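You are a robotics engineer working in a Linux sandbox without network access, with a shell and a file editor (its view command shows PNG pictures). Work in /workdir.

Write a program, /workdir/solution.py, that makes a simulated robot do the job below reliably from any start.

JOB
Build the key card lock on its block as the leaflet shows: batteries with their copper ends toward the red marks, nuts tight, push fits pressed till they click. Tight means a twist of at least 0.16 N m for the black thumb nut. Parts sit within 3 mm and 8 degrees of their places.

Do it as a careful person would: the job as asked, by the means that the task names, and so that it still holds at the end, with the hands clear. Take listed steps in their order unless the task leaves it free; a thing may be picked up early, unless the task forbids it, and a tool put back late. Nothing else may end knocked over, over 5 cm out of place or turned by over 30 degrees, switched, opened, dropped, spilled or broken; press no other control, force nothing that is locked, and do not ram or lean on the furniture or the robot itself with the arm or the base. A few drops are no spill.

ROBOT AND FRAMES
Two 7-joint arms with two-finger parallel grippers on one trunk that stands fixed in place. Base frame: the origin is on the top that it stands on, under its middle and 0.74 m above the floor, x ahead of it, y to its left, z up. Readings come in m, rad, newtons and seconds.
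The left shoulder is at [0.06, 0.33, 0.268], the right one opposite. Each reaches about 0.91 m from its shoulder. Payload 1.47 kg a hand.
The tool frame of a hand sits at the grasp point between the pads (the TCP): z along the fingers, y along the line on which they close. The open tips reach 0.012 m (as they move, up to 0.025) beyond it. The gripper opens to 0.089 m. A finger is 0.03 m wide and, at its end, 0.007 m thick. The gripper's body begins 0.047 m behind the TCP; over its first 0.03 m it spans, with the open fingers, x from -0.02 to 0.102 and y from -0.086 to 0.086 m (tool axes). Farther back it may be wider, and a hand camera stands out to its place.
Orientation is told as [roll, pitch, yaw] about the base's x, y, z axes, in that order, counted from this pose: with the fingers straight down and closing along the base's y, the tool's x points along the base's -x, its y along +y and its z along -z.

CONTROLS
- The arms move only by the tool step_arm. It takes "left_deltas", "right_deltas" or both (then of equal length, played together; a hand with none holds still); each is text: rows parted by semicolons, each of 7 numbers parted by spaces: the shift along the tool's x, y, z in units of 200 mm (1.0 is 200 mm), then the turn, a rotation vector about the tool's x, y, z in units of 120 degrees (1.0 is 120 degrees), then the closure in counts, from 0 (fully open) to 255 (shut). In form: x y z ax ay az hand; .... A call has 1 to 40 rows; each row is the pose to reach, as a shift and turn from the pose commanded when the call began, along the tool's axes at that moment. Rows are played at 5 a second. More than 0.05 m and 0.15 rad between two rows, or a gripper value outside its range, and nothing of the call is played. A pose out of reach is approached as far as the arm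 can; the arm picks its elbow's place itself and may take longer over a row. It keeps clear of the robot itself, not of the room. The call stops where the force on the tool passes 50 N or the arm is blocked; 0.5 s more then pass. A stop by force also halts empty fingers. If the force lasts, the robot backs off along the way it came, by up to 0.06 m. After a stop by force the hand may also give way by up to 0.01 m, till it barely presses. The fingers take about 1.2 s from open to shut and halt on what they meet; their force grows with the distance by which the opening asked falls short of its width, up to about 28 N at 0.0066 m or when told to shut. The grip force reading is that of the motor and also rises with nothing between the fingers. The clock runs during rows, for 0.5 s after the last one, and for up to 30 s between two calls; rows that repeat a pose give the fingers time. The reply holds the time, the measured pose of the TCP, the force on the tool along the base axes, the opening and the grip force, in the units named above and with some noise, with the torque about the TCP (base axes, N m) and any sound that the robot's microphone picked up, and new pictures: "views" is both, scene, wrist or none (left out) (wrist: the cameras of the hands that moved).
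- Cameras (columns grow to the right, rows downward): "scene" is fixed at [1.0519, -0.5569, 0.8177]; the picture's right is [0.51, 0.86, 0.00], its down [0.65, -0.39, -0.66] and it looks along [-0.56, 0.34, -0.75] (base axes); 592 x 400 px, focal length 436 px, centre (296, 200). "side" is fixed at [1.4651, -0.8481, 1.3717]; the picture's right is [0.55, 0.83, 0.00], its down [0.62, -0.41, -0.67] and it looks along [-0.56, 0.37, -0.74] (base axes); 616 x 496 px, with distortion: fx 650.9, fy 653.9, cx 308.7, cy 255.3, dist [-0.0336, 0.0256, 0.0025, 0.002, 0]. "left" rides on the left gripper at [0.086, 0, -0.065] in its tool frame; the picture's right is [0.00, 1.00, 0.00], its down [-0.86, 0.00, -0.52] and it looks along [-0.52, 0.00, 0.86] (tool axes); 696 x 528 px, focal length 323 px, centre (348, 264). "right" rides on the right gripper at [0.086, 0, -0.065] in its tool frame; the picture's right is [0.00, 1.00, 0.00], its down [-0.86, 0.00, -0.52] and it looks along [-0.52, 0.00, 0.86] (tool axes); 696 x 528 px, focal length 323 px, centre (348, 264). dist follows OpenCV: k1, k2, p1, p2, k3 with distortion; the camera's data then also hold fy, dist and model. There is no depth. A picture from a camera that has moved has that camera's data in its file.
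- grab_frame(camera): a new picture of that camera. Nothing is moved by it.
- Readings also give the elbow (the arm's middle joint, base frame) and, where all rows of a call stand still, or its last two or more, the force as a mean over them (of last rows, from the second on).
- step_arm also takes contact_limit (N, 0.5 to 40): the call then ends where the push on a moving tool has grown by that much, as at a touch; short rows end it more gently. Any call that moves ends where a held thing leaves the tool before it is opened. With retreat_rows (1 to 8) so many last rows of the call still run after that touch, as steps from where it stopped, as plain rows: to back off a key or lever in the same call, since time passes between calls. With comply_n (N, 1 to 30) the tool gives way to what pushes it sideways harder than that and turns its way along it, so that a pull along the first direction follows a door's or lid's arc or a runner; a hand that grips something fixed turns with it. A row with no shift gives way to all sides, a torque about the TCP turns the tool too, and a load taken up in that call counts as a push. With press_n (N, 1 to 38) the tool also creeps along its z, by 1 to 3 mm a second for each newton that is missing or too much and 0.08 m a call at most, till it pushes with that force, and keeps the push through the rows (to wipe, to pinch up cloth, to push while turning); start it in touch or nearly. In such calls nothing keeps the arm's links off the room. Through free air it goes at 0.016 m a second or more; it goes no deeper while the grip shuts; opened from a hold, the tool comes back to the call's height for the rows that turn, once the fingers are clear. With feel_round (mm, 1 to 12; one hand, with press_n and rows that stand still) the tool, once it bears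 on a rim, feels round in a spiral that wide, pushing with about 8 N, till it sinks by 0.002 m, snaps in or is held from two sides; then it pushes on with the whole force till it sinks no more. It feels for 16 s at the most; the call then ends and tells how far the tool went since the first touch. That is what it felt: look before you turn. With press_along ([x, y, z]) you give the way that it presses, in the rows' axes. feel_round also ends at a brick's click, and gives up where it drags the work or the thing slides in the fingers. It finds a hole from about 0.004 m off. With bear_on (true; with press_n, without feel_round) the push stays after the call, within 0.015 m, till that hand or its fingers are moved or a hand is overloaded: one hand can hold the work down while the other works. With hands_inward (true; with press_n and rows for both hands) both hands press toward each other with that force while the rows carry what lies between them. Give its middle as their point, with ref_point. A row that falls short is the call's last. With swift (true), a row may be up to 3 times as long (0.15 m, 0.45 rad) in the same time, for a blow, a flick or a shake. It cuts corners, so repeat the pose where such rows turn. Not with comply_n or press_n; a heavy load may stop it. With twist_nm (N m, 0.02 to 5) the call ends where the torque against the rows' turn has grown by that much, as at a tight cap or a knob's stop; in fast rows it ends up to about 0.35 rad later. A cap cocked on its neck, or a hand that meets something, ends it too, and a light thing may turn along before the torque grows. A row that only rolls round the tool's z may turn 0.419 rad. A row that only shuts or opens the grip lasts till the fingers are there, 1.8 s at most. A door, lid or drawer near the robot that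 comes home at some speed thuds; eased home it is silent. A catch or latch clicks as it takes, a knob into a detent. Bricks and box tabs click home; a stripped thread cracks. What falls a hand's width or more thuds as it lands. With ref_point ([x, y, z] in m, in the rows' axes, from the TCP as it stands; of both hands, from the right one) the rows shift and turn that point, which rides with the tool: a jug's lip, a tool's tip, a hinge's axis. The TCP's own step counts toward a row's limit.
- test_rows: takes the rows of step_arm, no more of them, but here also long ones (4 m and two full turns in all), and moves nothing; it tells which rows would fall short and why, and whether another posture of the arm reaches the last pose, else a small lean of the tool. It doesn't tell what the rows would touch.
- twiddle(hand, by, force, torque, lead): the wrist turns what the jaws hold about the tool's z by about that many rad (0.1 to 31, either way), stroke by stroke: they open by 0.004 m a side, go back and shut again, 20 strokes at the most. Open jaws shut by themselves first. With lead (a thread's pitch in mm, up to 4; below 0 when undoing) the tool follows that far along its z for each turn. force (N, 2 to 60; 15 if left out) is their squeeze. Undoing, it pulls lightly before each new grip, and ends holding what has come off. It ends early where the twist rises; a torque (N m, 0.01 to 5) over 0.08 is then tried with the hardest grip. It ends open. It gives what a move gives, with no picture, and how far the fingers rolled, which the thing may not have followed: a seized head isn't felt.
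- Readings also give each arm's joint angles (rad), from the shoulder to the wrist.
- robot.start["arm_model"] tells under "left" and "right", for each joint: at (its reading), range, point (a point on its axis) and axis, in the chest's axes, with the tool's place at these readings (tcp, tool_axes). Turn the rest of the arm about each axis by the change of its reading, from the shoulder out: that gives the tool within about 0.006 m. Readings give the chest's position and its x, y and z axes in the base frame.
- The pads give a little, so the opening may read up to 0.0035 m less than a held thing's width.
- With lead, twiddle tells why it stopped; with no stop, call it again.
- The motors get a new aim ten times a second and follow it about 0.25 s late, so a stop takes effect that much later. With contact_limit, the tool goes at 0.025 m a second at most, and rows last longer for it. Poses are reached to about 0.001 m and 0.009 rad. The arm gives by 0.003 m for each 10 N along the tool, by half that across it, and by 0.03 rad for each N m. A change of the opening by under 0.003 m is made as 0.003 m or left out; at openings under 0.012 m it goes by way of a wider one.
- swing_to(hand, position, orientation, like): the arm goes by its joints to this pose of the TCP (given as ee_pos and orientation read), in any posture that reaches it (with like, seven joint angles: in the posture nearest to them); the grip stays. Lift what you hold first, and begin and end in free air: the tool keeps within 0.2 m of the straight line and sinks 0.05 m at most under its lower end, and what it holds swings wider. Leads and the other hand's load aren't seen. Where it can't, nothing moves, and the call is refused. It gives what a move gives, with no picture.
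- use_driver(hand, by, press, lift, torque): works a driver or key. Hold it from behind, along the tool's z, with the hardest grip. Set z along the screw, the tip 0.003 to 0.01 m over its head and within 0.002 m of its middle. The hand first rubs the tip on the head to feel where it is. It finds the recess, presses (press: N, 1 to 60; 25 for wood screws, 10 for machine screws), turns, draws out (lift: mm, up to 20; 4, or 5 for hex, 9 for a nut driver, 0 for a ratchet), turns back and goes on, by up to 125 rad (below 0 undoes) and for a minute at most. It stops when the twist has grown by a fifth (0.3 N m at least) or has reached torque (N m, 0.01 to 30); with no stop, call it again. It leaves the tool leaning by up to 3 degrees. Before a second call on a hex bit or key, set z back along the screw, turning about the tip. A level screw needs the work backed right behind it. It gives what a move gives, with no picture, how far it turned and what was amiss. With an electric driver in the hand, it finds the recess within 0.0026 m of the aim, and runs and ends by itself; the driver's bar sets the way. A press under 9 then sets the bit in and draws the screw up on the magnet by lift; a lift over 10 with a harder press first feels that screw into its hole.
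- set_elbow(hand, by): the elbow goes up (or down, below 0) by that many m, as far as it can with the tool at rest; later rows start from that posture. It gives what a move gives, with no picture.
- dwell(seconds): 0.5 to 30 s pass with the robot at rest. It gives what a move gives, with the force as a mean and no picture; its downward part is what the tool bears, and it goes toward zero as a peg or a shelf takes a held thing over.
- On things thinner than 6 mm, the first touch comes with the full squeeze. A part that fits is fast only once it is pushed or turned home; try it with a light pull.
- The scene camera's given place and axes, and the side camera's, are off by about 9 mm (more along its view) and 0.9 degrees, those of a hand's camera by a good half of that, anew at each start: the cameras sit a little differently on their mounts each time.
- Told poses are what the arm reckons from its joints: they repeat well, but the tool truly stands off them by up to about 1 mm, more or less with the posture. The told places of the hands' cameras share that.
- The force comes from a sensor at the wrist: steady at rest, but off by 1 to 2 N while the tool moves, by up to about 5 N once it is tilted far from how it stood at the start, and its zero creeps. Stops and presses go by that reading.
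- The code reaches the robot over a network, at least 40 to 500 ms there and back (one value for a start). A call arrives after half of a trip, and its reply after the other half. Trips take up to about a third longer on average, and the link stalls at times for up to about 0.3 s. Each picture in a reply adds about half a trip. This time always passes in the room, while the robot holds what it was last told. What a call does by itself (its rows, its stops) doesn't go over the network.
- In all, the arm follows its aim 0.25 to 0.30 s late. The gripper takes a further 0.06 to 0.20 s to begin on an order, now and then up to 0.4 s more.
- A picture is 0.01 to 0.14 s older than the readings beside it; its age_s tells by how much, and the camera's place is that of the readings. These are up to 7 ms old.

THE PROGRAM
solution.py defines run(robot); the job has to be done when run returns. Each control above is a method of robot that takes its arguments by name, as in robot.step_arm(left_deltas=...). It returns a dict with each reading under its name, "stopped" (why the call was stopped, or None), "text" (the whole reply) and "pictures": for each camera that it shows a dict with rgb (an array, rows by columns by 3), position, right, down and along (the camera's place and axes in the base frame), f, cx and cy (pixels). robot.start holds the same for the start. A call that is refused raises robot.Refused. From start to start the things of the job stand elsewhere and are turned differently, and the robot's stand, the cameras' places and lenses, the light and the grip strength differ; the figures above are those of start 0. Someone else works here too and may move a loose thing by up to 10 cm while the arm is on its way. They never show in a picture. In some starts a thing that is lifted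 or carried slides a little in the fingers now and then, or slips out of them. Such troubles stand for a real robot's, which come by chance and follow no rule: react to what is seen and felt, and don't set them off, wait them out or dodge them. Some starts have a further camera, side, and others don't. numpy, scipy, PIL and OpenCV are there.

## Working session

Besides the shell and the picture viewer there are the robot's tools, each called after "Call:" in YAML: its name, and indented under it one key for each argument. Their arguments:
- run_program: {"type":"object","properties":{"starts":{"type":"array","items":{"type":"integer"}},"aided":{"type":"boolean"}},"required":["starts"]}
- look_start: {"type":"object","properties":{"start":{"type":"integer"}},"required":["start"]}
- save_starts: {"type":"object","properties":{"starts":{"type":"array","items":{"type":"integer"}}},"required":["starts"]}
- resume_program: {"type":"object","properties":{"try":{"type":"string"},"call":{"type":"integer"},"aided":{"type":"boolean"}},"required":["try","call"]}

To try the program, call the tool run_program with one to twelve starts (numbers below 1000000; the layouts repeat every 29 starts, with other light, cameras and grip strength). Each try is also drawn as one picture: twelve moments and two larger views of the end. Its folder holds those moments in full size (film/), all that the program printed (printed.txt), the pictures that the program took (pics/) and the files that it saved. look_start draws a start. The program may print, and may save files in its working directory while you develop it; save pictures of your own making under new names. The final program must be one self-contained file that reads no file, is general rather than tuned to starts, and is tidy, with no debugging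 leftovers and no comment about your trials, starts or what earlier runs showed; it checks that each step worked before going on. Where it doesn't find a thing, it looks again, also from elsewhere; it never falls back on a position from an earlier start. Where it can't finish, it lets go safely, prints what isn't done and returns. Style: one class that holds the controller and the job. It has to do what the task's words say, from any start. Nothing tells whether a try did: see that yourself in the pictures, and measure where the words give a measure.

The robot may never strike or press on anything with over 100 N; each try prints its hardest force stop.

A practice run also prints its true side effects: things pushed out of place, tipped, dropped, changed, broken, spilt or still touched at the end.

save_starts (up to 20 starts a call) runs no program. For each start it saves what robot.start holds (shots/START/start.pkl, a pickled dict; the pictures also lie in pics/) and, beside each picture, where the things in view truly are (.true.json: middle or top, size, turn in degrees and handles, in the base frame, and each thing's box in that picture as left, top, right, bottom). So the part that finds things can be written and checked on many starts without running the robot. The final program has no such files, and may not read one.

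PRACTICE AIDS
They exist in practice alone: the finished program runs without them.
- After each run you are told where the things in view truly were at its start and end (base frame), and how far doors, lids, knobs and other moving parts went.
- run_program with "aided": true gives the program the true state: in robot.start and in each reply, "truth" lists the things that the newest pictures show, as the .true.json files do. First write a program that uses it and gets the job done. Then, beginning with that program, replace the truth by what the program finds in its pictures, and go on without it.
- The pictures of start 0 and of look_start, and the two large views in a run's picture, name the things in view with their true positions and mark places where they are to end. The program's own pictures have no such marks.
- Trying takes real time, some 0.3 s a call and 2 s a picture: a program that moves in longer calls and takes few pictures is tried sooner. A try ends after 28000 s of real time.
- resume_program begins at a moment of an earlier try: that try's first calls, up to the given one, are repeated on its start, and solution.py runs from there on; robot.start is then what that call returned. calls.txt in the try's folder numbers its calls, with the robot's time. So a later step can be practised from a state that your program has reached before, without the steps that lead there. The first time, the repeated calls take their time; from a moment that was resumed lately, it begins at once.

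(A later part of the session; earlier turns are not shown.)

Call:
run_program:
  starts: [181,196,180,191,201,207,223,183,192,199]
  aided: true

```text
start 181: the program ran to its end; ended at 554 s after 144 calls; force stops 0; side effects: none; picture: runs/033_start181/film.png
truly, at the start (base frame, m): lock test block middle [0.548, -0.289, 0.051], turned -13.0 degrees; brass follower middle [0.776, -0.369, 0.015], turned -33.0 degrees; square spindle middle [0.762, -0.455, 0.033], turned -13.0 degrees; lock cover middle [0.523, -0.403, 0.025], turned -13.0 degrees; battery holder middle [0.236, -0.378, 0.016], turned -9.0 degrees; lock battery middle [0.22, -0.244, 0.015], turned -13.0 degrees; lock battery middle [0.303, -0.263, 0.015], turned 167.0 degrees; lock battery middle [0.208, -0.298, 0.015], turned 167.0 degrees; lock battery middle [0.291, -0.316, 0.015], turned -13.0 degrees; card reader module middle [0.369, -0.454, 0.019], turned -13.0 degrees; clutch motor middle [0.446, -0.471, 0.017], turned 57.0 degrees; black thumb nut middle [0.529, -0.489, 0.015], turned -13.0 degrees; black thumb nut middle [0.589, -0.503, 0.015], turned -13.0 degrees; lever handle middle [0.842, -0.441, 0.029], turned -13.0 degrees; privacy turn middle [0.656, -0.518, 0.02], turned 17.0 degrees; door lock leaflet middle [0.439, -0.018, 0.133], turned -3.0 degrees
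truly, at the end (base frame, m): lock test block middle [0.548, -0.289, 0.051], turned -13.0 degrees; brass follower middle [0.776, -0.369, 0.015], turned -33.0 degrees; square spindle middle [0.762, -0.455, 0.033], turned -13.0 degrees; lock cover middle [0.548, -0.289, 0.065], turned -13.0 degrees; battery holder middle [0.236, -0.378, 0.016], turned -9.0 degrees; lock battery middle [0.22, -0.244, 0.015], turned -13.0 degrees; lock battery middle [0.303, -0.263, 0.015], turned 167.0 degrees; lock battery middle [0.208, -0.298, 0.015], turned 167.0 degrees; lock battery middle [0.291, -0.316, 0.015], turned -13.0 degrees; card reader module middle [0.369, -0.454, 0.019], turned -13.0 degrees; clutch motor middle [0.446, -0.471, 0.017], turned 57.0 degrees; black thumb nut middle [0.586, -0.298, 0.089], turned -13.0 degrees; black thumb nut middle [0.402, -0.257, 0.089], turned -26.0 degrees; lever handle middle [0.842, -0.441, 0.029], turned -13.0 degrees; privacy turn middle [0.656, -0.518, 0.02], turned 17.0 degrees; door lock kit board middle [0.532, -0.362, 0.016], turned -13.0 degrees

start 196: the program ran to its end; ended at 652 s after 192 calls; force stops 0; side effects: none; picture: runs/033_start196/film.png
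truly, at the start (base frame, m): lock test block middle [0.474, 0.083, 0.051], turned 164.0 degrees; brass follower middle [0.251, 0.175, 0.015], turned 144.0 degrees; square spindle middle [0.269, 0.26, 0.033], turned 164.0 degrees; lock cover middle [0.506, 0.195, 0.025], turned 164.0 degrees; battery holder middle [0.79, 0.155, 0.016], turned 168.0 degrees; lock battery middle [0.799, 0.02, 0.015], turned 164.0 degrees; lock battery middle [0.717, 0.043, 0.015], turned -16.0 degrees; lock battery middle [0.814, 0.073, 0.015], turned -16.0 degrees; lock battery middle [0.732, 0.096, 0.015], turned 164.0 degrees; card reader module middle [0.662, 0.238, 0.019], turned 164.0 degrees; clutch motor middle [0.586, 0.259, 0.017], turned -126.0 degrees; black thumb nut middle [0.504, 0.282, 0.015], turned 164.0 degrees; black thumb nut middle [0.444, 0.299, 0.015], turned 164.0 degrees; lever handle middle [0.189, 0.251, 0.029], turned 164.0 degrees; privacy turn middle [0.379, 0.317, 0.02], turned -166.0 degrees; door lock leaflet middle [0.354, -0.122, 0.133], turned 166.0 degrees
truly, at the end (base frame, m): lock test block middle [0.473, 0.083, 0.051], turned 164.0 degrees; brass follower middle [0.251, 0.175, 0.015], turned 144.0 degrees; square spindle middle [0.269, 0.26, 0.033], turned 164.0 degrees; lock cover middle [0.473, 0.083, 0.065], turned 164.0 degrees; battery holder middle [0.79, 0.155, 0.016], turned 168.0 degrees; lock battery middle [0.799, 0.02, 0.015], turned 164.0 degrees; lock battery middle [0.717, 0.043, 0.015], turned -16.0 degrees; lock battery middle [0.814, 0.073, 0.015], turned -16.0 degrees; lock battery middle [0.732, 0.096, 0.015], turned 164.0 degrees; card reader module middle [0.662, 0.238, 0.019], turned 164.0 degrees; clutch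 motor middle [0.586, 0.259, 0.017], turned -126.0 degrees; black thumb nut middle [0.436, 0.093, 0.089], turned 153.0 degrees; black thumb nut middle [0.617, 0.042, 0.089], turned 170.0 degrees; lever handle middle [0.189, 0.251, 0.029], turned 164.0 degrees; privacy turn middle [0.379, 0.317, 0.02], turned -166.0 degrees; door lock kit board middle [0.494, 0.155, 0.016], turned 164.0 degrees

start 180: the program ran to its end; ended at 959 s after 492 calls; force stops 0; side effects: none; picture: runs/033_start180/film.png
truly, at the start (base frame, m): lock test block middle [0.535, -0.253, 0.051], turned -6.0 degrees; brass follower middle [0.77, -0.308, 0.015], turned -26.0 degrees; square spindle middle [0.766, -0.395, 0.033], turned -6.0 degrees; lock cover middle [0.522, -0.37, 0.025], turned -6.0 degrees; battery holder middle [0.235, -0.375, 0.016], turned -2.0 degrees; lock battery middle [0.204, -0.244, 0.015], turned -6.0 degrees; lock battery middle [0.288, -0.254, 0.015], turned 174.0 degrees; lock battery middle [0.198, -0.299, 0.015], turned 174.0 degrees; lock battery middle [0.282, -0.309, 0.015], turned -6.0 degrees; card reader module middle [0.375, -0.437, 0.019], turned -6.0 degrees; clutch motor middle [0.453, -0.445, 0.017], turned 64.0 degrees; black thumb nut middle [0.538, -0.455, 0.015], turned -6.0 degrees; black thumb nut middle [0.599, -0.462, 0.015], turned -6.0 degrees; lever handle middle [0.844, -0.373, 0.029], turned -6.0 degrees; privacy turn middle [0.667, -0.47, 0.02], turned 24.0 degrees; door lock kit board middle [0.527, -0.328, 0.016], turned -6.0 degrees
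truly, at the end (base frame, m): lock test block middle [0.535, -0.253, 0.051], turned -6.0 degrees; brass follower middle [0.628, -0.264, 0.058], turned -6.0 degrees; square spindle middle [0.634, -0.266, 0.077], turned -6.0 degrees; lock cover middle [0.536, -0.254, 0.065], turned -7.0 degrees; battery holder middle [0.235, -0.375, 0.016], turned -2.0 degrees; lock battery middle [0.204, -0.244, 0.015], turned -6.0 degrees; lock battery middle [0.289, -0.254, 0.015], turned 174.0 degrees; lock battery middle [0.198, -0.299, 0.015], turned 174.0 degrees; lock battery middle [0.283, -0.309, 0.015], turned -6.0 degrees; card reader module middle [0.375, -0.436, 0.019], turned -6.0 degrees; clutch motor middle [0.453, -0.445, 0.017], turned 64.0 degrees; black thumb nut middle [0.574, -0.258, 0.089], turned -24.0 degrees; black thumb nut middle [0.599, -0.462, 0.015], turned -6.0 degrees; lever handle middle [0.629, -0.316, 0.1], turned -6.0 degrees; privacy turn middle [0.672, -0.269, 0.094], turned -6.0 degrees; door lock kit board middle [0.527, -0.328, 0.016], turned -6.0 degrees

start 191: the program ran to its end; ended at 1187 s after 448 calls; force stops 0; side effects: none; picture: runs/033_start191/film.png
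truly, at the start (base frame, m): lock test block middle [0.544, -0.107, 0.051], turned 4.0 degrees; brass follower middle [0.786, -0.118, 0.015], turned -16.0 degrees; square spindle middle [0.797, -0.204, 0.033], turned 4.0 degrees; lock cover middle [0.553, -0.223, 0.025], turned 4.0 degrees; battery holder middle [0.271, -0.282, 0.016], turned 8.0 degrees; lock battery middle [0.217, -0.158, 0.015], turned 4.0 degrees; lock battery middle [0.302, -0.152, 0.015], turned -176.0 degrees; lock battery middle [0.221, -0.213, 0.015], turned -176.0 degrees; lock battery middle [0.306, -0.207, 0.015], turned 4.0 degrees; card reader module middle [0.42, -0.316, 0.019], turned 4.0 degrees; clutch motor middle [0.499, -0.31, 0.017], turned 74.0 degrees; black thumb nut middle [0.583, -0.304, 0.015], turned 4.0 degrees; black thumb nut middle [0.645, -0.3, 0.015], turned 4.0 degrees; lever handle middle [0.869, -0.168, 0.029], turned 4.0 degrees; privacy turn middle [0.713, -0.295, 0.02], turned 34.0 degrees; door lock leaflet middle [0.581, 0.142, 0.133], turned 12.0 degrees
truly, at the end (base frame, m): lock test block middle [0.544, -0.107, 0.051], turned 4.0 degrees; brass follower middle [0.786, -0.118, 0.015], turned -16.0 degrees; square spindle middle [0.797, -0.204, 0.033], turned 4.0 degrees; lock cover middle [0.545, -0.107, 0.065], turned 4.0 degrees; battery holder middle [0.271, -0.282, 0.016], turned 8.0 degrees; lock battery middle [0.217, -0.158, 0.015], turned 4.0 degrees; lock battery middle [0.302, -0.152, 0.015], turned -176.0 degrees; lock battery middle [0.221, -0.213, 0.015], turned -176.0 degrees; lock battery middle [0.306, -0.207, 0.015], turned 4.0 degrees; card reader module middle [0.42, -0.316, 0.019], turned 4.0 degrees; clutch motor middle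 [0.499, -0.31, 0.017], turned 74.0 degrees; black thumb nut middle [0.583, -0.105, 0.089], turned 0.0 degrees; black thumb nut middle [0.395, -0.118, 0.089], turned 21.0 degrees; lever handle middle [0.869, -0.168, 0.029], turned 4.0 degrees; privacy turn middle [0.713, -0.295, 0.02], turned 34.0 degrees; door lock kit board middle [0.55, -0.182, 0.016], turned 4.0 degrees

start 201: the program ran to its end; ended at 1491 s after 694 calls; force stops 0; side effects: none; picture: runs/033_start201/film.png
truly, at the start (base frame, m): lock test block middle [0.586, -0.146, 0.051], turned 5.0 degrees; brass follower middle [0.828, -0.153, 0.015], turned -15.0 degrees; square spindle middle [0.84, -0.239, 0.033], turned 5.0 degrees; lock cover middle [0.596, -0.262, 0.025], turned 5.0 degrees; battery holder middle [0.316, -0.325, 0.016], turned 9.0 degrees; lock battery middle [0.26, -0.202, 0.015], turned 5.0 degrees; lock battery middle [0.345, -0.195, 0.015], turned -175.0 degrees; lock battery middle [0.265, -0.257, 0.015], turned -175.0 degrees; lock battery middle [0.35, -0.25, 0.015], turned 5.0 degrees; card reader module middle [0.465, -0.357, 0.019], turned 5.0 degrees; clutch motor middle [0.544, -0.35, 0.017], turned 75.0 degrees; black thumb nut middle [0.629, -0.343, 0.015], turned 5.0 degrees; black thumb nut middle [0.69, -0.337, 0.015], turned 5.0 degrees; lever handle middle [0.912, -0.202, 0.029], turned 5.0 degrees; privacy turn middle [0.758, -0.332, 0.02], turned 35.0 degrees; door lock leaflet middle [0.508, 0.119, 0.133], turned 21.0 degrees
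truly, at the end (base frame, m): lock test block middle [0.587, -0.146, 0.051], turned 5.0 degrees; brass follower middle [0.68, -0.137, 0.058], turned 6.0 degrees; square spindle middle [0.686, -0.138, 0.077], turned 6.0 degrees; lock cover middle [0.587, -0.146, 0.065], turned 5.0 degrees; battery holder middle [0.51, -0.152, 0.059], turned 5.0 degrees; lock battery middle [0.481, -0.146, 0.062], turned 4.0 degrees; lock battery middle [0.483, -0.164, 0.062], turned 5.0 degrees; lock battery middle [0.537, -0.141, 0.062], turned 5.0 degrees; lock battery middle [0.539, -0.159, 0.062], turned 4.0 degrees; card reader module middle [0.598, -0.145, 0.061], turned 5.0 degrees; clutch motor middle [0.643, -0.141, 0.06], turned 5.0 degrees; black thumb nut middle [0.438, -0.159, 0.089], turned 9.0 degrees; black thumb nut middle [0.625, -0.142, 0.089], turned -13.0 degrees; lever handle middle [0.691, -0.189, 0.101], turned 6.0 degrees; privacy turn middle [0.724, -0.134, 0.094], turned 4.0 degrees

start 207: the program ran to its end; ended at 982 s after 426 calls; force stops 0; side effects: none; picture: runs/033_start207/film.png
truly, at the start (base frame, m): lock test block middle [0.559, -0.105, 0.051], turned 7.0 degrees; brass follower middle [0.8, -0.106, 0.015], turned -13.0 degrees; square spindle middle [0.815, -0.191, 0.033], turned 7.0 degrees; lock cover middle [0.572, -0.221, 0.025], turned 7.0 degrees; battery holder middle [0.294, -0.292, 0.016], turned 11.0 degrees; lock battery middle [0.234, -0.171, 0.015], turned 7.0 degrees; lock battery middle [0.319, -0.161, 0.015], turned -173.0 degrees; lock battery middle [0.24, -0.226, 0.015], turned -173.0 degrees; lock battery middle [0.325, -0.216, 0.015], turned 7.0 degrees; card reader module middle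 [0.444, -0.32, 0.019], turned 7.0 degrees; clutch motor middle [0.522, -0.311, 0.017], turned 77.0 degrees; black thumb nut middle [0.607, -0.301, 0.015], turned 7.0 degrees; black thumb nut middle [0.668, -0.294, 0.015], turned 7.0 degrees; lever handle middle [0.886, -0.152, 0.029], turned 7.0 degrees; privacy turn middle [0.736, -0.286, 0.02], turned 37.0 degrees; door lock leaflet middle [0.584, 0.161, 0.133], turned 0.0 degrees
truly, at the end (base frame, m): lock test block middle [0.559, -0.106, 0.051], turned 7.0 degrees; brass follower middle [0.653, -0.094, 0.058], turned 8.0 degrees; square spindle middle [0.658, -0.095, 0.077], turned 8.0 degrees; lock cover middle [0.56, -0.106, 0.065], turned 6.0 degrees; battery holder middle [0.483, -0.114, 0.059], turned 7.0 degrees; lock battery middle [0.454, -0.109, 0.062], turned 6.0 degrees; lock battery middle [0.456, -0.127, 0.062], turned 7.0 degrees; lock battery middle [0.51, -0.102, 0.062], turned 7.0 degrees; lock battery middle [0.512, -0.12, 0.062], turned 6.0 degrees; card reader module middle [0.57, -0.104, 0.061], turned 7.0 degrees; clutch motor middle [0.616, -0.099, 0.06], turned 7.0 degrees; black thumb nut middle [0.411, -0.123, 0.089], turned 3.0 degrees; black thumb nut middle [0.598, -0.101, 0.089], turned -11.0 degrees; lever handle middle [0.665, -0.145, 0.101], turned 8.0 degrees; privacy turn middle [0.696, -0.09, 0.094], turned 7.0 degrees

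start 223: the program ran to its end; ended at 1601 s after 714 calls; force stops 0; side effects: none; picture: runs/033_start223/film.png
truly, at the start (base frame, m): lock test block middle [0.486, -0.204, 0.051], turned 96.0 degrees; brass follower middle [0.49, 0.037, 0.015], turned 76.0 degrees; square spindle middle [0.576, 0.051, 0.033], turned 96.0 degrees; lock cover middle [0.602, -0.192, 0.025], turned 96.0 degrees; battery holder middle [0.669, -0.472, 0.016], turned 100.0 degrees; lock battery middle [0.547, -0.529, 0.015], turned 96.0 degrees; lock battery middle [0.539, -0.445, 0.015], turned -84.0 degrees; lock battery middle [0.602, -0.524, 0.015], turned -84.0 degrees; lock battery middle [0.593, -0.439, 0.015], turned 96.0 degrees; card reader module middle [0.699, -0.322, 0.019], turned 96.0 degrees; clutch motor middle [0.691, -0.244, 0.017], turned 166.0 degrees; black thumb nut middle [0.683, -0.159, 0.015], turned 96.0 degrees; black thumb nut middle [0.676, -0.097, 0.015], turned 96.0 degrees; lever handle middle [0.537, 0.123, 0.029], turned 96.0 degrees; privacy turn middle [0.669, -0.03, 0.02], turned 126.0 degrees; door lock leaflet middle [0.218, -0.26, 0.133], turned 97.0 degrees
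truly, at the end (base frame, m): lock test block middle [0.486, -0.204, 0.051], turned 96.0 degrees; brass follower middle [0.476, -0.111, 0.058], turned 95.0 degrees; square spindle middle [0.477, -0.105, 0.077], turned 95.0 degrees; lock cover middle [0.486, -0.204, 0.065], turned 95.0 degrees; battery holder middle [0.494, -0.281, 0.059], turned 96.0 degrees; lock battery middle [0.487, -0.31, 0.062], turned 96.0 degrees; lock battery middle [0.505, -0.308, 0.062], turned 96.0 degrees; lock battery middle [0.482, -0.253, 0.062], turned 96.0 degrees; lock battery middle [0.5, -0.252, 0.062], turned 96.0 degrees; card reader module middle [0.485, -0.193, 0.061], turned 96.0 degrees; clutch motor middle [0.48, -0.147, 0.06], turned 95.0 degrees; black thumb nut middle [0.501, -0.352, 0.089], turned 99.0 degrees; black thumb nut middle [0.482, -0.165, 0.089], turned 94.0 degrees; lever handle middle [0.528, -0.1, 0.101], turned 95.0 degrees; privacy turn middle [0.472, -0.067, 0.094], turned 96.0 degrees

start 183: the program ran to its end; ended at 1428 s after 691 calls; force stops 0; side effects: none; picture: runs/033_start183/film.png
truly, at the start (base frame, m): lock test block middle [0.528, 0.159, 0.051], turned 81.0 degrees; brass follower middle [0.594, 0.391, 0.015], turned 61.0 degrees; square spindle middle [0.681, 0.382, 0.033], turned 81.0 degrees; lock cover middle [0.643, 0.14, 0.025], turned 81.0 degrees; battery holder middle [0.635, -0.147, 0.016], turned 85.0 degrees; lock battery middle [0.503, -0.171, 0.015], turned 81.0 degrees; lock battery middle [0.516, -0.087, 0.015], turned -99.0 degrees; lock battery middle [0.557, -0.18, 0.015], turned -99.0 degrees; lock battery middle [0.571, -0.096, 0.015], turned 81.0 degrees; card reader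 module middle [0.703, -0.01, 0.019], turned 81.0 degrees; clutch motor middle [0.716, 0.068, 0.017], turned 151.0 degrees; black thumb nut middle [0.729, 0.152, 0.015], turned 81.0 degrees; black thumb nut middle [0.739, 0.213, 0.015], turned 81.0 degrees; lever handle middle [0.662, 0.461, 0.029], turned 81.0 degrees; privacy turn middle [0.75, 0.28, 0.02], turned 111.0 degrees; door lock leaflet middle [0.29, 0.328, 0.133], turned 88.0 degrees
truly, at the end (base frame, m): lock test block middle [0.528, 0.159, 0.051], turned 81.0 degrees; brass follower middle [0.543, 0.252, 0.058], turned 81.0 degrees; square spindle middle [0.545, 0.257, 0.077], turned 81.0 degrees; lock cover middle [0.528, 0.16, 0.065], turned 80.0 degrees; battery holder middle [0.515, 0.083, 0.059], turned 81.0 degrees; lock battery middle [0.511, 0.113, 0.062], turned 81.0 degrees; lock battery middle [0.52, 0.054, 0.062], turned 81.0 degrees; lock battery middle [0.502, 0.057, 0.062], turned 81.0 degrees; lock battery middle [0.529, 0.11, 0.062], turned 80.0 degrees; card reader module middle [0.53, 0.17, 0.061], turned 81.0 degrees; clutch motor middle [0.537, 0.216, 0.06], turned 80.0 degrees; black thumb nut middle [0.504, 0.012, 0.089], turned 66.0 degrees; black thumb nut middle [0.534, 0.198, 0.089], turned 80.0 degrees; lever handle middle [0.596, 0.248, 0.099], turned 81.0 degrees; privacy turn middle [0.55, 0.296, 0.094], turned 80.0 degrees

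start 192: the program ran to its end; ended at 1217 s after 530 calls; force stops 0; side effects: none; picture: runs/033_start192/film.png
truly, at the start (base frame, m): lock test block middle [0.545, -0.061, 0.051], turned 13.0 degrees; brass follower middle [0.785, -0.035, 0.015], turned -7.0 degrees; square spindle middle [0.81, -0.119, 0.033], turned 13.0 degrees; lock cover middle [0.571, -0.175, 0.025], turned 13.0 degrees; battery holder middle [0.302, -0.276, 0.016], turned 17.0 degrees; lock battery middle [0.23, -0.162, 0.015], turned 13.0 degrees; lock battery middle [0.312, -0.143, 0.015], turned -167.0 degrees; lock battery middle [0.242, -0.216, 0.015], turned -167.0 degrees; lock battery middle [0.325, -0.197, 0.015], turned 13.0 degrees; card reader module middle [0.454, -0.287, 0.019], turned 13.0 degrees; clutch motor middle [0.531, -0.27, 0.017], turned 83.0 degrees; black thumb nut middle [0.614, -0.251, 0.015], turned 13.0 degrees; black thumb nut middle [0.674, -0.237, 0.015], turned 13.0 degrees; lever handle middle [0.876, -0.072, 0.029], turned 13.0 degrees; privacy turn middle [0.741, -0.222, 0.02], turned 43.0 degrees; door lock leaflet middle [0.445, 0.181, 0.133], turned 23.0 degrees
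truly, at the end (base frame, m): lock test block middle [0.545, -0.061, 0.051], turned 13.0 degrees; brass follower middle [0.636, -0.04, 0.058], turned 14.0 degrees; square spindle middle [0.642, -0.041, 0.077], turned 14.0 degrees; lock cover middle [0.544, -0.062, 0.065], turned 13.0 degrees; battery holder middle [0.47, -0.079, 0.059], turned 13.0 degrees; lock battery middle [0.44, -0.076, 0.062], turned 13.0 degrees; lock battery middle [0.444, -0.094, 0.062], turned 13.0 degrees; lock battery middle [0.495, -0.063, 0.062], turned 13.0 degrees; lock battery middle [0.499, -0.081, 0.062], turned 13.0 degrees; card reader module middle [0.556, -0.059, 0.061], turned 13.0 degrees; clutch motor middle [0.6, -0.049, 0.06], turned 13.0 degrees; black thumb nut middle [0.4, -0.095, 0.089], turned 10.0 degrees; black thumb nut middle [0.583, -0.053, 0.089], turned 13.0 degrees; lever handle middle [0.654, -0.091, 0.099], turned 14.0 degrees; privacy turn middle [0.679, -0.031, 0.094], turned 13.0 degrees

start 199: the program ran to its end; ended at 1014 s after 434 calls; force stops 0; side effects: none; picture: runs/033_start199/film.png
truly, at the start (base frame, m): lock test block middle [0.531, -0.11, 0.051], turned 1.0 degrees; brass follower middle [0.772, -0.134, 0.015], turned -19.0 degrees; square spindle middle [0.778, -0.221, 0.033], turned 1.0 degrees; lock cover middle [0.533, -0.227, 0.025], turned 1.0 degrees; battery holder middle [0.249, -0.27, 0.016], turned 5.0 degrees; lock battery middle [0.202, -0.144, 0.015], turned 1.0 degrees; lock battery middle [0.287, -0.142, 0.015], turned -179.0 degrees; lock battery middle [0.203, -0.199, 0.015], turned -179.0 degrees; lock battery middle [0.288, -0.197, 0.015], turned 1.0 degrees; card reader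 module middle [0.396, -0.312, 0.019], turned 1.0 degrees; clutch motor middle [0.475, -0.311, 0.017], turned 71.0 degrees; black thumb nut middle [0.56, -0.31, 0.015], turned 1.0 degrees; black thumb nut middle [0.622, -0.309, 0.015], turned 1.0 degrees; lever handle middle [0.853, -0.189, 0.029], turned 1.0 degrees; privacy turn middle [0.69, -0.307, 0.02], turned 31.0 degrees; door lock leaflet middle [0.503, 0.137, 0.133], turned 4.0 degrees
truly, at the end (base frame, m): lock test block middle [0.532, -0.11, 0.051], turned 1.0 degrees; brass follower middle [0.625, -0.109, 0.058], turned 2.0 degrees; square spindle middle [0.631, -0.11, 0.077], turned 2.0 degrees; lock cover middle [0.532, -0.11, 0.065], turned 1.0 degrees; battery holder middle [0.455, -0.112, 0.059], turned 1.0 degrees; lock battery middle [0.426, -0.103, 0.062], turned 1.0 degrees; lock battery middle [0.427, -0.121, 0.062], turned 1.0 degrees; lock battery middle [0.483, -0.102, 0.062], turned 1.0 degrees; lock battery middle [0.483, -0.12, 0.062], turned 1.0 degrees; card reader module middle [0.543, -0.11, 0.061], turned 1.0 degrees; clutch motor middle [0.589, -0.109, 0.06], turned 1.0 degrees; black thumb nut middle [0.383, -0.113, 0.089], turned -16.0 degrees; black thumb nut middle [0.571, -0.11, 0.089], turned -1.0 degrees; lever handle middle [0.632, -0.162, 0.099], turned 2.0 degrees; privacy turn middle [0.67, -0.108, 0.094], turned 1.0 degrees
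```

```bash
cd /workdir; cp -r dev /tmp/dev_033; cat dev/t5.py | head -30; for n in 181 196 180 191 201 207 223 183 192 199; do echo "=== $n"; grep -E "^(TEST|TROUBLE|Looking|Giving|MOUNTED|FAILED|DROP|DRAG|INSPECT|END|The hand|FINAL)" runs/033_start$n/dev.txt | grep -v "^Looking" | cut -c1-150; done
```

```text
import sys,re
for n in sys.argv[2:]:
    print('\n==',n,end=''); on=False; t=0
    for l in open(f'/workdir/runs/{sys.argv[1]}_start{n}/dev.txt'):
        l=l.strip(); o=None
        r=lambda s:re.sub(r'(-?\d+\.\d*)',lambda m:'%.0f'%float(m[1]),s).replace('-0','0').replace(' | ','|')
        if l.startswith('TEST'): on=True; w=l.split(); o='\n'+(w[1]+' ')*(w[1]!='mount')+w[2]+':'
        elif not on: continue
        elif l.startswith('touch'): t+=1
        elif l.startswith('DROP'): o='drop'+r(l[l.index('('):l.index('|')]).strip()+')'
        elif l.startswith('INSPECT'):
            m=re.search(r'cpu (\S+/\S+).*(\(.*\))',l); o='I'+(m[1].replace('0.','.')+r(m[2])*(float(m[1].split('/')[1])>0.9) if m else '-')
        elif l.startswith('PLAN none'): o='n'
        elif l.startswith('PLAN'): o='P'+re.search(r'lean (\S+)',l)[1]
        elif l.startswith('DRAG'): o='DRAG'
        elif l.startswith('Looking again'): o='!'+' '.join(l.split()[5:8]).rstrip('.') if 'dropped' not in l else None
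        elif l.startswith(('MOUNTED','FAILED')): o=l.split()[0]
        if o:
            if t>3: print(f' t{t}',end='')
            t=0; print(o if o=='n' else ' '+o,end='')
=== 181
TEST mount cover [None] 69 s
MOUNTED cover
TEST put nut0 [(1, 0, 0), 0, -150, 20, 0] 129 s
FAILED nut0 RuntimeError('no plan for the set-up')
TEST flip nut1 [80, -130] 133 s
FAILED nut1 RuntimeError('no plan for the set-up')
TEST mount nut [None] 137 s
MOUNTED nut
TEST mount nut [None] 336 s
MOUNTED nut
END 554.0
=== 196
TEST mount cover [None] 82 s
MOUNTED cover
TEST put nut0 [(1, 0, 0), 0, -150, 20, 0] 148 s
FAILED nut0 RuntimeError('no plan for the set-up')
TEST flip nut1 [80, -130] 153 s
FAILED nut1 RuntimeError('no plan for the set-up')
TEST mount nut [None] 157 s
TROUBLE the nut is not where it was at call 79 tool (26.31 -199.78 69.77 | -155.11 -91.05 0.13) q [ 0.12  0.16 -0.01  2.33  0.    0.66 -2.25]
INSPECT nut call 123 guess (25.19 -199.27 0.34 | -0.02 0.01 -164.19) 10 s cpu 0.87/1.53 0.87/1.52 0.87/1.52 (-31.12 -139.31 0.36 | 0.02 -0.00 133.37)
MOUNTED nut
TEST mount nut [None] 438 s
MOUNTED nut
END 651.8
=== 180
TEST mount follower [None] 72 s
MOUNTED follower
TEST mount spindle [None] 130 s
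MOUNTED spindle
TEST shove cover [36] 166 s
TEST mount cover [None] 183 s
TROUBLE the cover is not where it was at call 105 tool (-0.15 -118.27 62.48 | -179.99 -0.11 -0.03) q [-0.02  0.23 -0.07  2.26  0.02  0.66  0.01]
INSPECT cover call 149 guess (0.21 -117.58 -0.09 | -0.00 0.00 -0.03) 27 s cpu 0.81/1.41 0.81/1.40 0.81/1.40 (1.67 -101.93 -0.09 | -0.00 0.00 0.32)
MOUNTED cover
TEST mount nut [0.5] 301 s
DROP nut 0.5 (31.51 -99.24 78.18 | 0.01 0.15 8.23)
TROUBLE the nut was dropped at call 182 tool (31.65 -99.09 107.38 | -100.84 149.08 0.29) q [-0.05  0.23 -0.    2.1   0.    0.81  2.01]
INSPECT nut call 226 guess (31.92 -99.51 78.44 | 0.00 0.13 8.21) 9 s cpu 0.92/1.65 0.92/1.60 0.92/1.59 (31.49 -100.44 0.14 | 0.00 0.00 87.96)
MOUNTED nut
TEST mount turn [0.02] 593 s
DROP turn 0.02 (155.61 -195.59 61.05 | 0.00 0.15 26.99)
TROUBLE the turn was dropped at call 268 tool (155.24 -195.80 96.15 | -175.00 -42.00 0.07) q [-0.21  0.64 -0.01  1.51  0.01  0.99 -0.58]
INSPECT turn call 312 guess (155.58 -195.58 61.20 | -0.04 0.11 27.06) 7 s cpu 0.83/1.47 0.83/1.47 0.83/1.46 (155.89 -195.37 0.30 | -0.01 -0.00 28.68)
MOUNTED turn
TEST mount lever [0.02] 701 s
DROP lever 0.02 (315.98 -33.98 59.96 | 0.01 0.15 0.15)
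TROUBLE the lever was dropped at call 347 tool (308.48 -60.54 106.50 | -111.26 115.19 -38.01) q [-0.01  0.89  0.02  1.24 -0.41  0.55  2.02]
INSPECT lever call 391 guess (315.72 -34.31 60.75 | 0.01 0.11 0.16) 22 s cpu 0.75/1.35 0.75/1.35 0.75/1.35 (264.03 -58.10 11.50 | -26.09 84.47 6.08)
TROUBLE the lever had to be set down for a better grip at call 407 tool (4.16 -111.56 57.27 | -140.35 93.19 -21.22) q [-0.07  0.16 -0.01  2.52 -0.    
INSPECT lever call 447 guess (-25.10 -93.13 11.93 | -25.18 84.74 5.10) 19 s cpu 0.76/1.35 0.76/1.34 0.76/1.34 (-24.89 -95.80 12.30 | -16.80 88.96 18.5
MOUNTED lever
FINAL follower 0.1 -1.2 0.3 y0 t1 | spindle 0.8 -2.6 0.8 y0 t4 | cover 1.1 -0.9 -0.3 y-1 t0 | holder -208.6 -152.7 -42.9 y4 t0 | battery -224.7 -16.6 
END 958.8
=== 191
TEST shove cover [38] 76 s
TEST mount cover [None] 124 s
TROUBLE the cover is not where it was at call 57 tool (-1.05 -117.70 63.10 | 179.77 0.15 0.18) q [ 0.23  0.33 -0.01  2.1   0.    0.7   0.14]
INSPECT cover call 101 guess (-0.38 -117.78 -0.15 | -0.00 0.00 -0.01) 26 s cpu 0.82/1.44 0.82/1.43 0.82/1.43 (1.69 -92.69 -0.15 | -0.00 0.00 1.01)
TROUBLE the cover has something in the way of the fingers at call 107 tool (1.61 -91.84 51.95 | -179.88 -1.46 -0.17) q [ 0.29  0.37 -0.04  2.08  0.02 
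INSPECT cover call 147 guess (1.26 -92.22 -0.19 | -0.00 0.00 0.99) 26 s cpu 0.85/1.45 0.85/1.44 0.85/1.44 (1.77 -92.27 -0.19 | -0.00 0.00 1.02)
DRAG cover (1.77 -92.27 -0.19 | -0.00 0.00 1.02)
TROUBLE the cover had to be slid clear at call 153 tool (7.87 -80.86 74.81 | 138.33 81.84 -37.10) q [ 0.43  0.64 -0.01  1.57 -0.34  1.35 -0.57]
INSPECT cover call 197 guess (-9.58 -113.08 0.12 | -0.00 -0.03 1.03) 25 s cpu 0.83/1.45 0.83/1.44 0.83/1.44 (-3.35 -105.37 0.12 | -0.00 -0.03 1.09)
MOUNTED cover
TEST mount nut [0.02] 454 s
DROP nut 0.02 (25.43 -195.37 60.52 | -0.05 0.12 19.69)
TROUBLE the nut was dropped at call 228 tool (25.49 -195.85 89.92 | -75.54 163.24 0.16) q [ 0.1   0.34 -0.04  1.99  0.02  0.8   2.24]
INSPECT nut call 272 guess (25.29 -195.28 60.87 | -0.07 0.10 19.69) 10 s cpu 0.96/1.63 0.96/1.62 0.96/1.62 (25.00 -195.95 0.17 | 0.00 0.02 19.17)
MOUNTED nut
TEST mount nut [0.8] 766 s
DROP nut 0.8 (-101.80 -39.55 94.70 | 0.27 -0.05 1.65)
TROUBLE the nut was dropped at call 316 tool (-101.57 -39.03 124.20 | -111.36 141.16 0.29) q [ 0.36 -0.02  0.07  2.36  0.01  0.8   2.15]
INSPECT nut call 360 guess (-102.84 -40.59 95.12 | 0.28 -0.06 1.69) 10 s cpu 0.71/1.30 0.71/1.29 0.71/1.31 (-102.85 -41.32 40.75 | -0.01 0.01 -109.22)
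TROUBLE the nut had to be set down for a better grip at call 375 tool (26.48 -150.01 56.39 | 131.33 -108.09 17.08) q [ 0.23  0.41 -0.01  2.01 -0.38  0
INSPECT nut call 415 guess (25.40 -145.08 -0.06 | -0.01 0.00 -94.06) 9 s cpu 0.96/1.66 0.96/1.64 0.96/1.64 (26.05 -144.58 -0.06 | 0.00 0.01 76.23)
MOUNTED nut
END 1186.2
=== 201
TROUBLE the holder slipped out at call 62 tool (-208.75 -118.48 139.90 | 179.66 4.01 -0.35) q [ 0.16 -0.36 -0.01  2.64 -0.01  0.86  0.02]
INSPECT holder call 106 guess (-209.49 -118.62 110.98 | -0.29 0.09 2.52) 26 s cpu 0.90/1.41 0.90/1.41 0.90/1.41 (-246.25 -138.12 0.50 | -0.00 0.04 3.5
TROUBLE the battery slipped out at call 218 tool (-233.27 -64.83 133.59 | 150.83 90.42 -9.36) q [ 0.37 -0.33  0.01  2.63 -0.11  0.94 -0.72]
INSPECT battery call 262 guess (-230.84 -62.07 103.17 | 0.23 -0.00 -118.11) 8 s cpu 0.78/1.50 0.78/1.45 0.78/1.45 (-180.71 -133.30 -0.01 | -0.02 0.01 
DRAG battery (-180.71 -133.30 -0.01 | -0.02 0.01 -120.44)
TROUBLE the battery had to be slid clear at call 268 tool (-198.87 -133.85 57.15 | -176.88 0.65 32.94) q [0.1  0.14 0.   2.36 0.01 1.01 0.01]
INSPECT battery call 308 guess (-205.29 -133.47 0.02 | -0.03 0.02 -120.46) 9 s cpu 0.88/1.60 0.88/1.59 0.88/1.58 (-193.39 -134.95 0.01 | -0.03 0.02 -1
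TROUBLE the reader has something in the way of the fingers at call 339 tool (-128.12 -200.17 55.10 | 179.99 0.21 0.36) q [ 0.03  0.12 -0.1   2.44  0.0
INSPECT reader call 383 guess (-139.76 -200.24 0.23 | -0.00 0.03 -0.08) 13 s cpu 0.75/1.15 0.76/1.06 0.76/1.06 (-139.38 -200.49 0.23 | -0.00 0.03 -0.1
INSPECT cover call 395 guess (-0.74 -117.74 0.16 | -0.00 0.03 0.03) 34 s cpu 0.89/1.64 0.89/1.62 0.90/1.55 (47.17 -150.65 34.68 | 179.99 -1.30 -0.05)
DRAG reader (-139.38 -200.49 0.23 | -0.00 0.03 -0.11)
DRAG cover (47.17 -150.65 34.68 | 179.99 -1.30 -0.05)
TROUBLE the cover had to be slid clear at call 401 tool (47.56 -159.05 75.23 | -109.56 111.28 29.40) q [-0.11  0.64 -0.01  1.61  0.59  1.09  1.04]
INSPECT cover call 441 guess (47.07 -126.30 34.60 | -179.99 1.33 0.08) 31 s cpu 0.87/1.45 0.87/1.45 0.87/1.45 (46.59 -129.93 0.05 | 0.00 0.05 1.87)
FINAL follower -0.1 0.9 0.3 y1 t0 | spindle 0.3 -0.7 0.8 y1 t4 | cover 0.0 0.0 -0.3 y0 t0 | holder -0.2 0.7 0.1 y0 t0 | battery -0.2 0.2 -0.1 y-1 t35 
END 1491.2
=== 207
FINAL follower 1.3 0.5 0.3 y1 t0 | spindle 0.6 -1.1 0.8 y1 t4 | cover 1.0 -0.1 -0.3 y-1 t0 | holder 0.6 1.3 0.1 y0 t0 | battery 0.8 0.8 -0.1 y-1 t37 |
END 981.9
=== 223
TROUBLE the follower slipped out at call 245 tool (97.85 0.11 132.07 | 179.88 -0.05 0.77) q [ 0.46  0.12  0.04  2.17  0.01  0.85 -1.18]
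INSPECT follower call 289 guess (98.72 0.14 102.57 | -0.11 -0.09 0.01) 19 s cpu 0.75/1.32 0.75/1.32 0.75/1.32 (102.72 9.08 60.32 | -56.73 -170.80 0.01
TROUBLE the follower had to be set down for a better grip at call 304 tool (249.29 2.98 54.89 | 108.36 -136.01 6.95) q [ 0.79  0.43 -0.01  2.   -0.17 
INSPECT follower call 344 guess (250.64 9.91 13.14 | -140.75 -112.18 0.03) 9 s cpu 0.87/1.51 0.87/1.51 0.87/1.51 (251.00 10.30 13.14 | -142.19 -110.35
TROUBLE the follower had to be set down for a better grip at call 378 tool (272.00 2.76 55.81 | -175.62 8.84 34.85) q [0.48 0.22 0.04 2.35 0.76 0.48 1
INSPECT follower call 425 guess (257.62 3.55 15.85 | -139.89 7.06 107.37) 9 s cpu 0.79/1.44 0.79/1.45 0.58/1.11 (261.62 4.78 13.42 | 122.85 -17.20 -12
TROUBLE the follower had to be set down for a better grip at call 440 tool (262.25 7.31 58.32 | 173.17 -11.77 -31.58) q [ 0.87  0.63  0.02  1.62 -0.32
INSPECT follower call 480 guess (248.08 5.90 5.22 | -36.57 9.38 170.30) 9 s cpu 0.82/1.45 0.82/1.45 0.82/1.45 (245.04 6.69 -0.15 | 0.05 0.00 172.76)
FINAL follower 0.0 0.2 0.3 y-1 t0 | spindle 0.4 -1.4 0.8 y-1 t4 | cover 0.0 0.0 -0.3 y-1 t0 | holder -0.4 0.1 0.1 y0 t0 | battery -0.1 1.0 -0.1 y0 t3 
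END 1600.5
=== 183
TROUBLE the battery slipped out at call 154 tool (-329.79 -28.14 131.07 | 179.82 0.53 -0.23) q [ 0.36  0.12 -0.01  2.18 -0.    0.85 -1.07]
INSPECT battery call 201 guess (-330.08 -28.48 101.64 | -0.06 0.01 0.37) 8 s cpu 0.91/1.65 0.91/1.65 0.91/1.65 (-331.98 -34.15 8.80 | -105.00 -0.75 0.
TROUBLE the battery slipped out at call 211 tool (-332.57 -27.77 131.84 | -179.77 -1.21 0.02) q [ 0.84  0.8   0.02  1.13 -0.01  1.21  2.28]
INSPECT battery call 251 guess (-332.06 -34.45 111.24 | -105.00 -0.72 0.58) 7 s cpu 0.94/1.69 0.94/1.68 0.94/1.68 (-317.16 -45.48 0.01 | -0.00 0.02 -6
TROUBLE the battery slipped out at call 261 tool (-317.17 -46.02 132.27 | -9.41 -179.61 0.18) q [ 0.79  0.82  0.05  1.09 -0.04  1.23 -1.  ]
INSPECT battery call 305 guess (-317.93 -46.44 101.62 | -0.11 0.11 -5.97) 7 s cpu 0.93/1.68 0.93/1.67 0.93/1.67 (-325.92 -74.00 10.17 | -120.00 -0.48 
TROUBLE the battery had to be set down for a better grip at call 322 tool (281.46 37.64 57.29 | 66.27 -129.23 22.37) q [-0.41  0.28  0.01  2.29  1.17 
INSPECT battery call 362 guess (276.40 29.36 10.49 | -115.44 37.18 -21.46) 8 s cpu 0.91/1.65 0.90/1.65 0.90/1.64 (282.12 38.25 13.23 | 129.69 -41.50 -
FINAL follower 0.7 -0.3 0.3 y0 t2 | spindle 0.5 -1.5 0.8 y0 t6 | cover 1.0 0.2 -0.3 y-1 t0 | holder -0.1 1.0 0.1 y0 t0 | battery 0.5 0.5 -0.1 y0 t140 
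END 1428.2
=== 192
TROUBLE the reader slipped out at call 183 tool (-129.49 -199.40 49.56 | -179.88 0.40 0.05) q [ 0.32  0.1  -0.2   2.48  0.04  0.56 -0.14]
INSPECT reader call 227 guess (-139.72 -199.02 22.09 | 0.12 0.00 -0.24) 16 s cpu 0.83/1.27 0.82/1.17 0.82/1.17 (-133.55 -199.44 -0.01 | 0.00 0.00 6.00
TROUBLE the motor slipped out at call 266 tool (57.77 -4.72 86.05 | -179.98 0.78 0.27) q [ 0.47  0.61  0.01  1.59 -0.    0.95  0.26]
INSPECT motor call 310 guess (58.64 -4.58 55.35 | 0.00 0.20 -0.47) 18 s cpu 0.69/1.07 0.69/1.07 0.69/1.07 (57.69 0.47 45.23 | 0.00 0.02 -0.13)
FINAL follower -0.1 -0.0 0.3 y1 t2 | spindle 0.0 -2.3 0.8 y1 t6 | cover -1.2 -0.7 -0.3 y0 t0 | holder -0.1 -0.7 0.1 y0 t0 | battery -0.3 -0.0 -0.1 y0 
END 1216.4
=== 199
FINAL follower -0.5 -0.6 0.3 y1 t2 | spindle -0.0 -1.7 0.8 y1 t6 | cover 0.0 0.0 -0.3 y0 t0 | holder -0.0 -0.7 0.1 y0 t0 | battery -0.5 -0.2 -0.1 y0 t
END 1013.9
```

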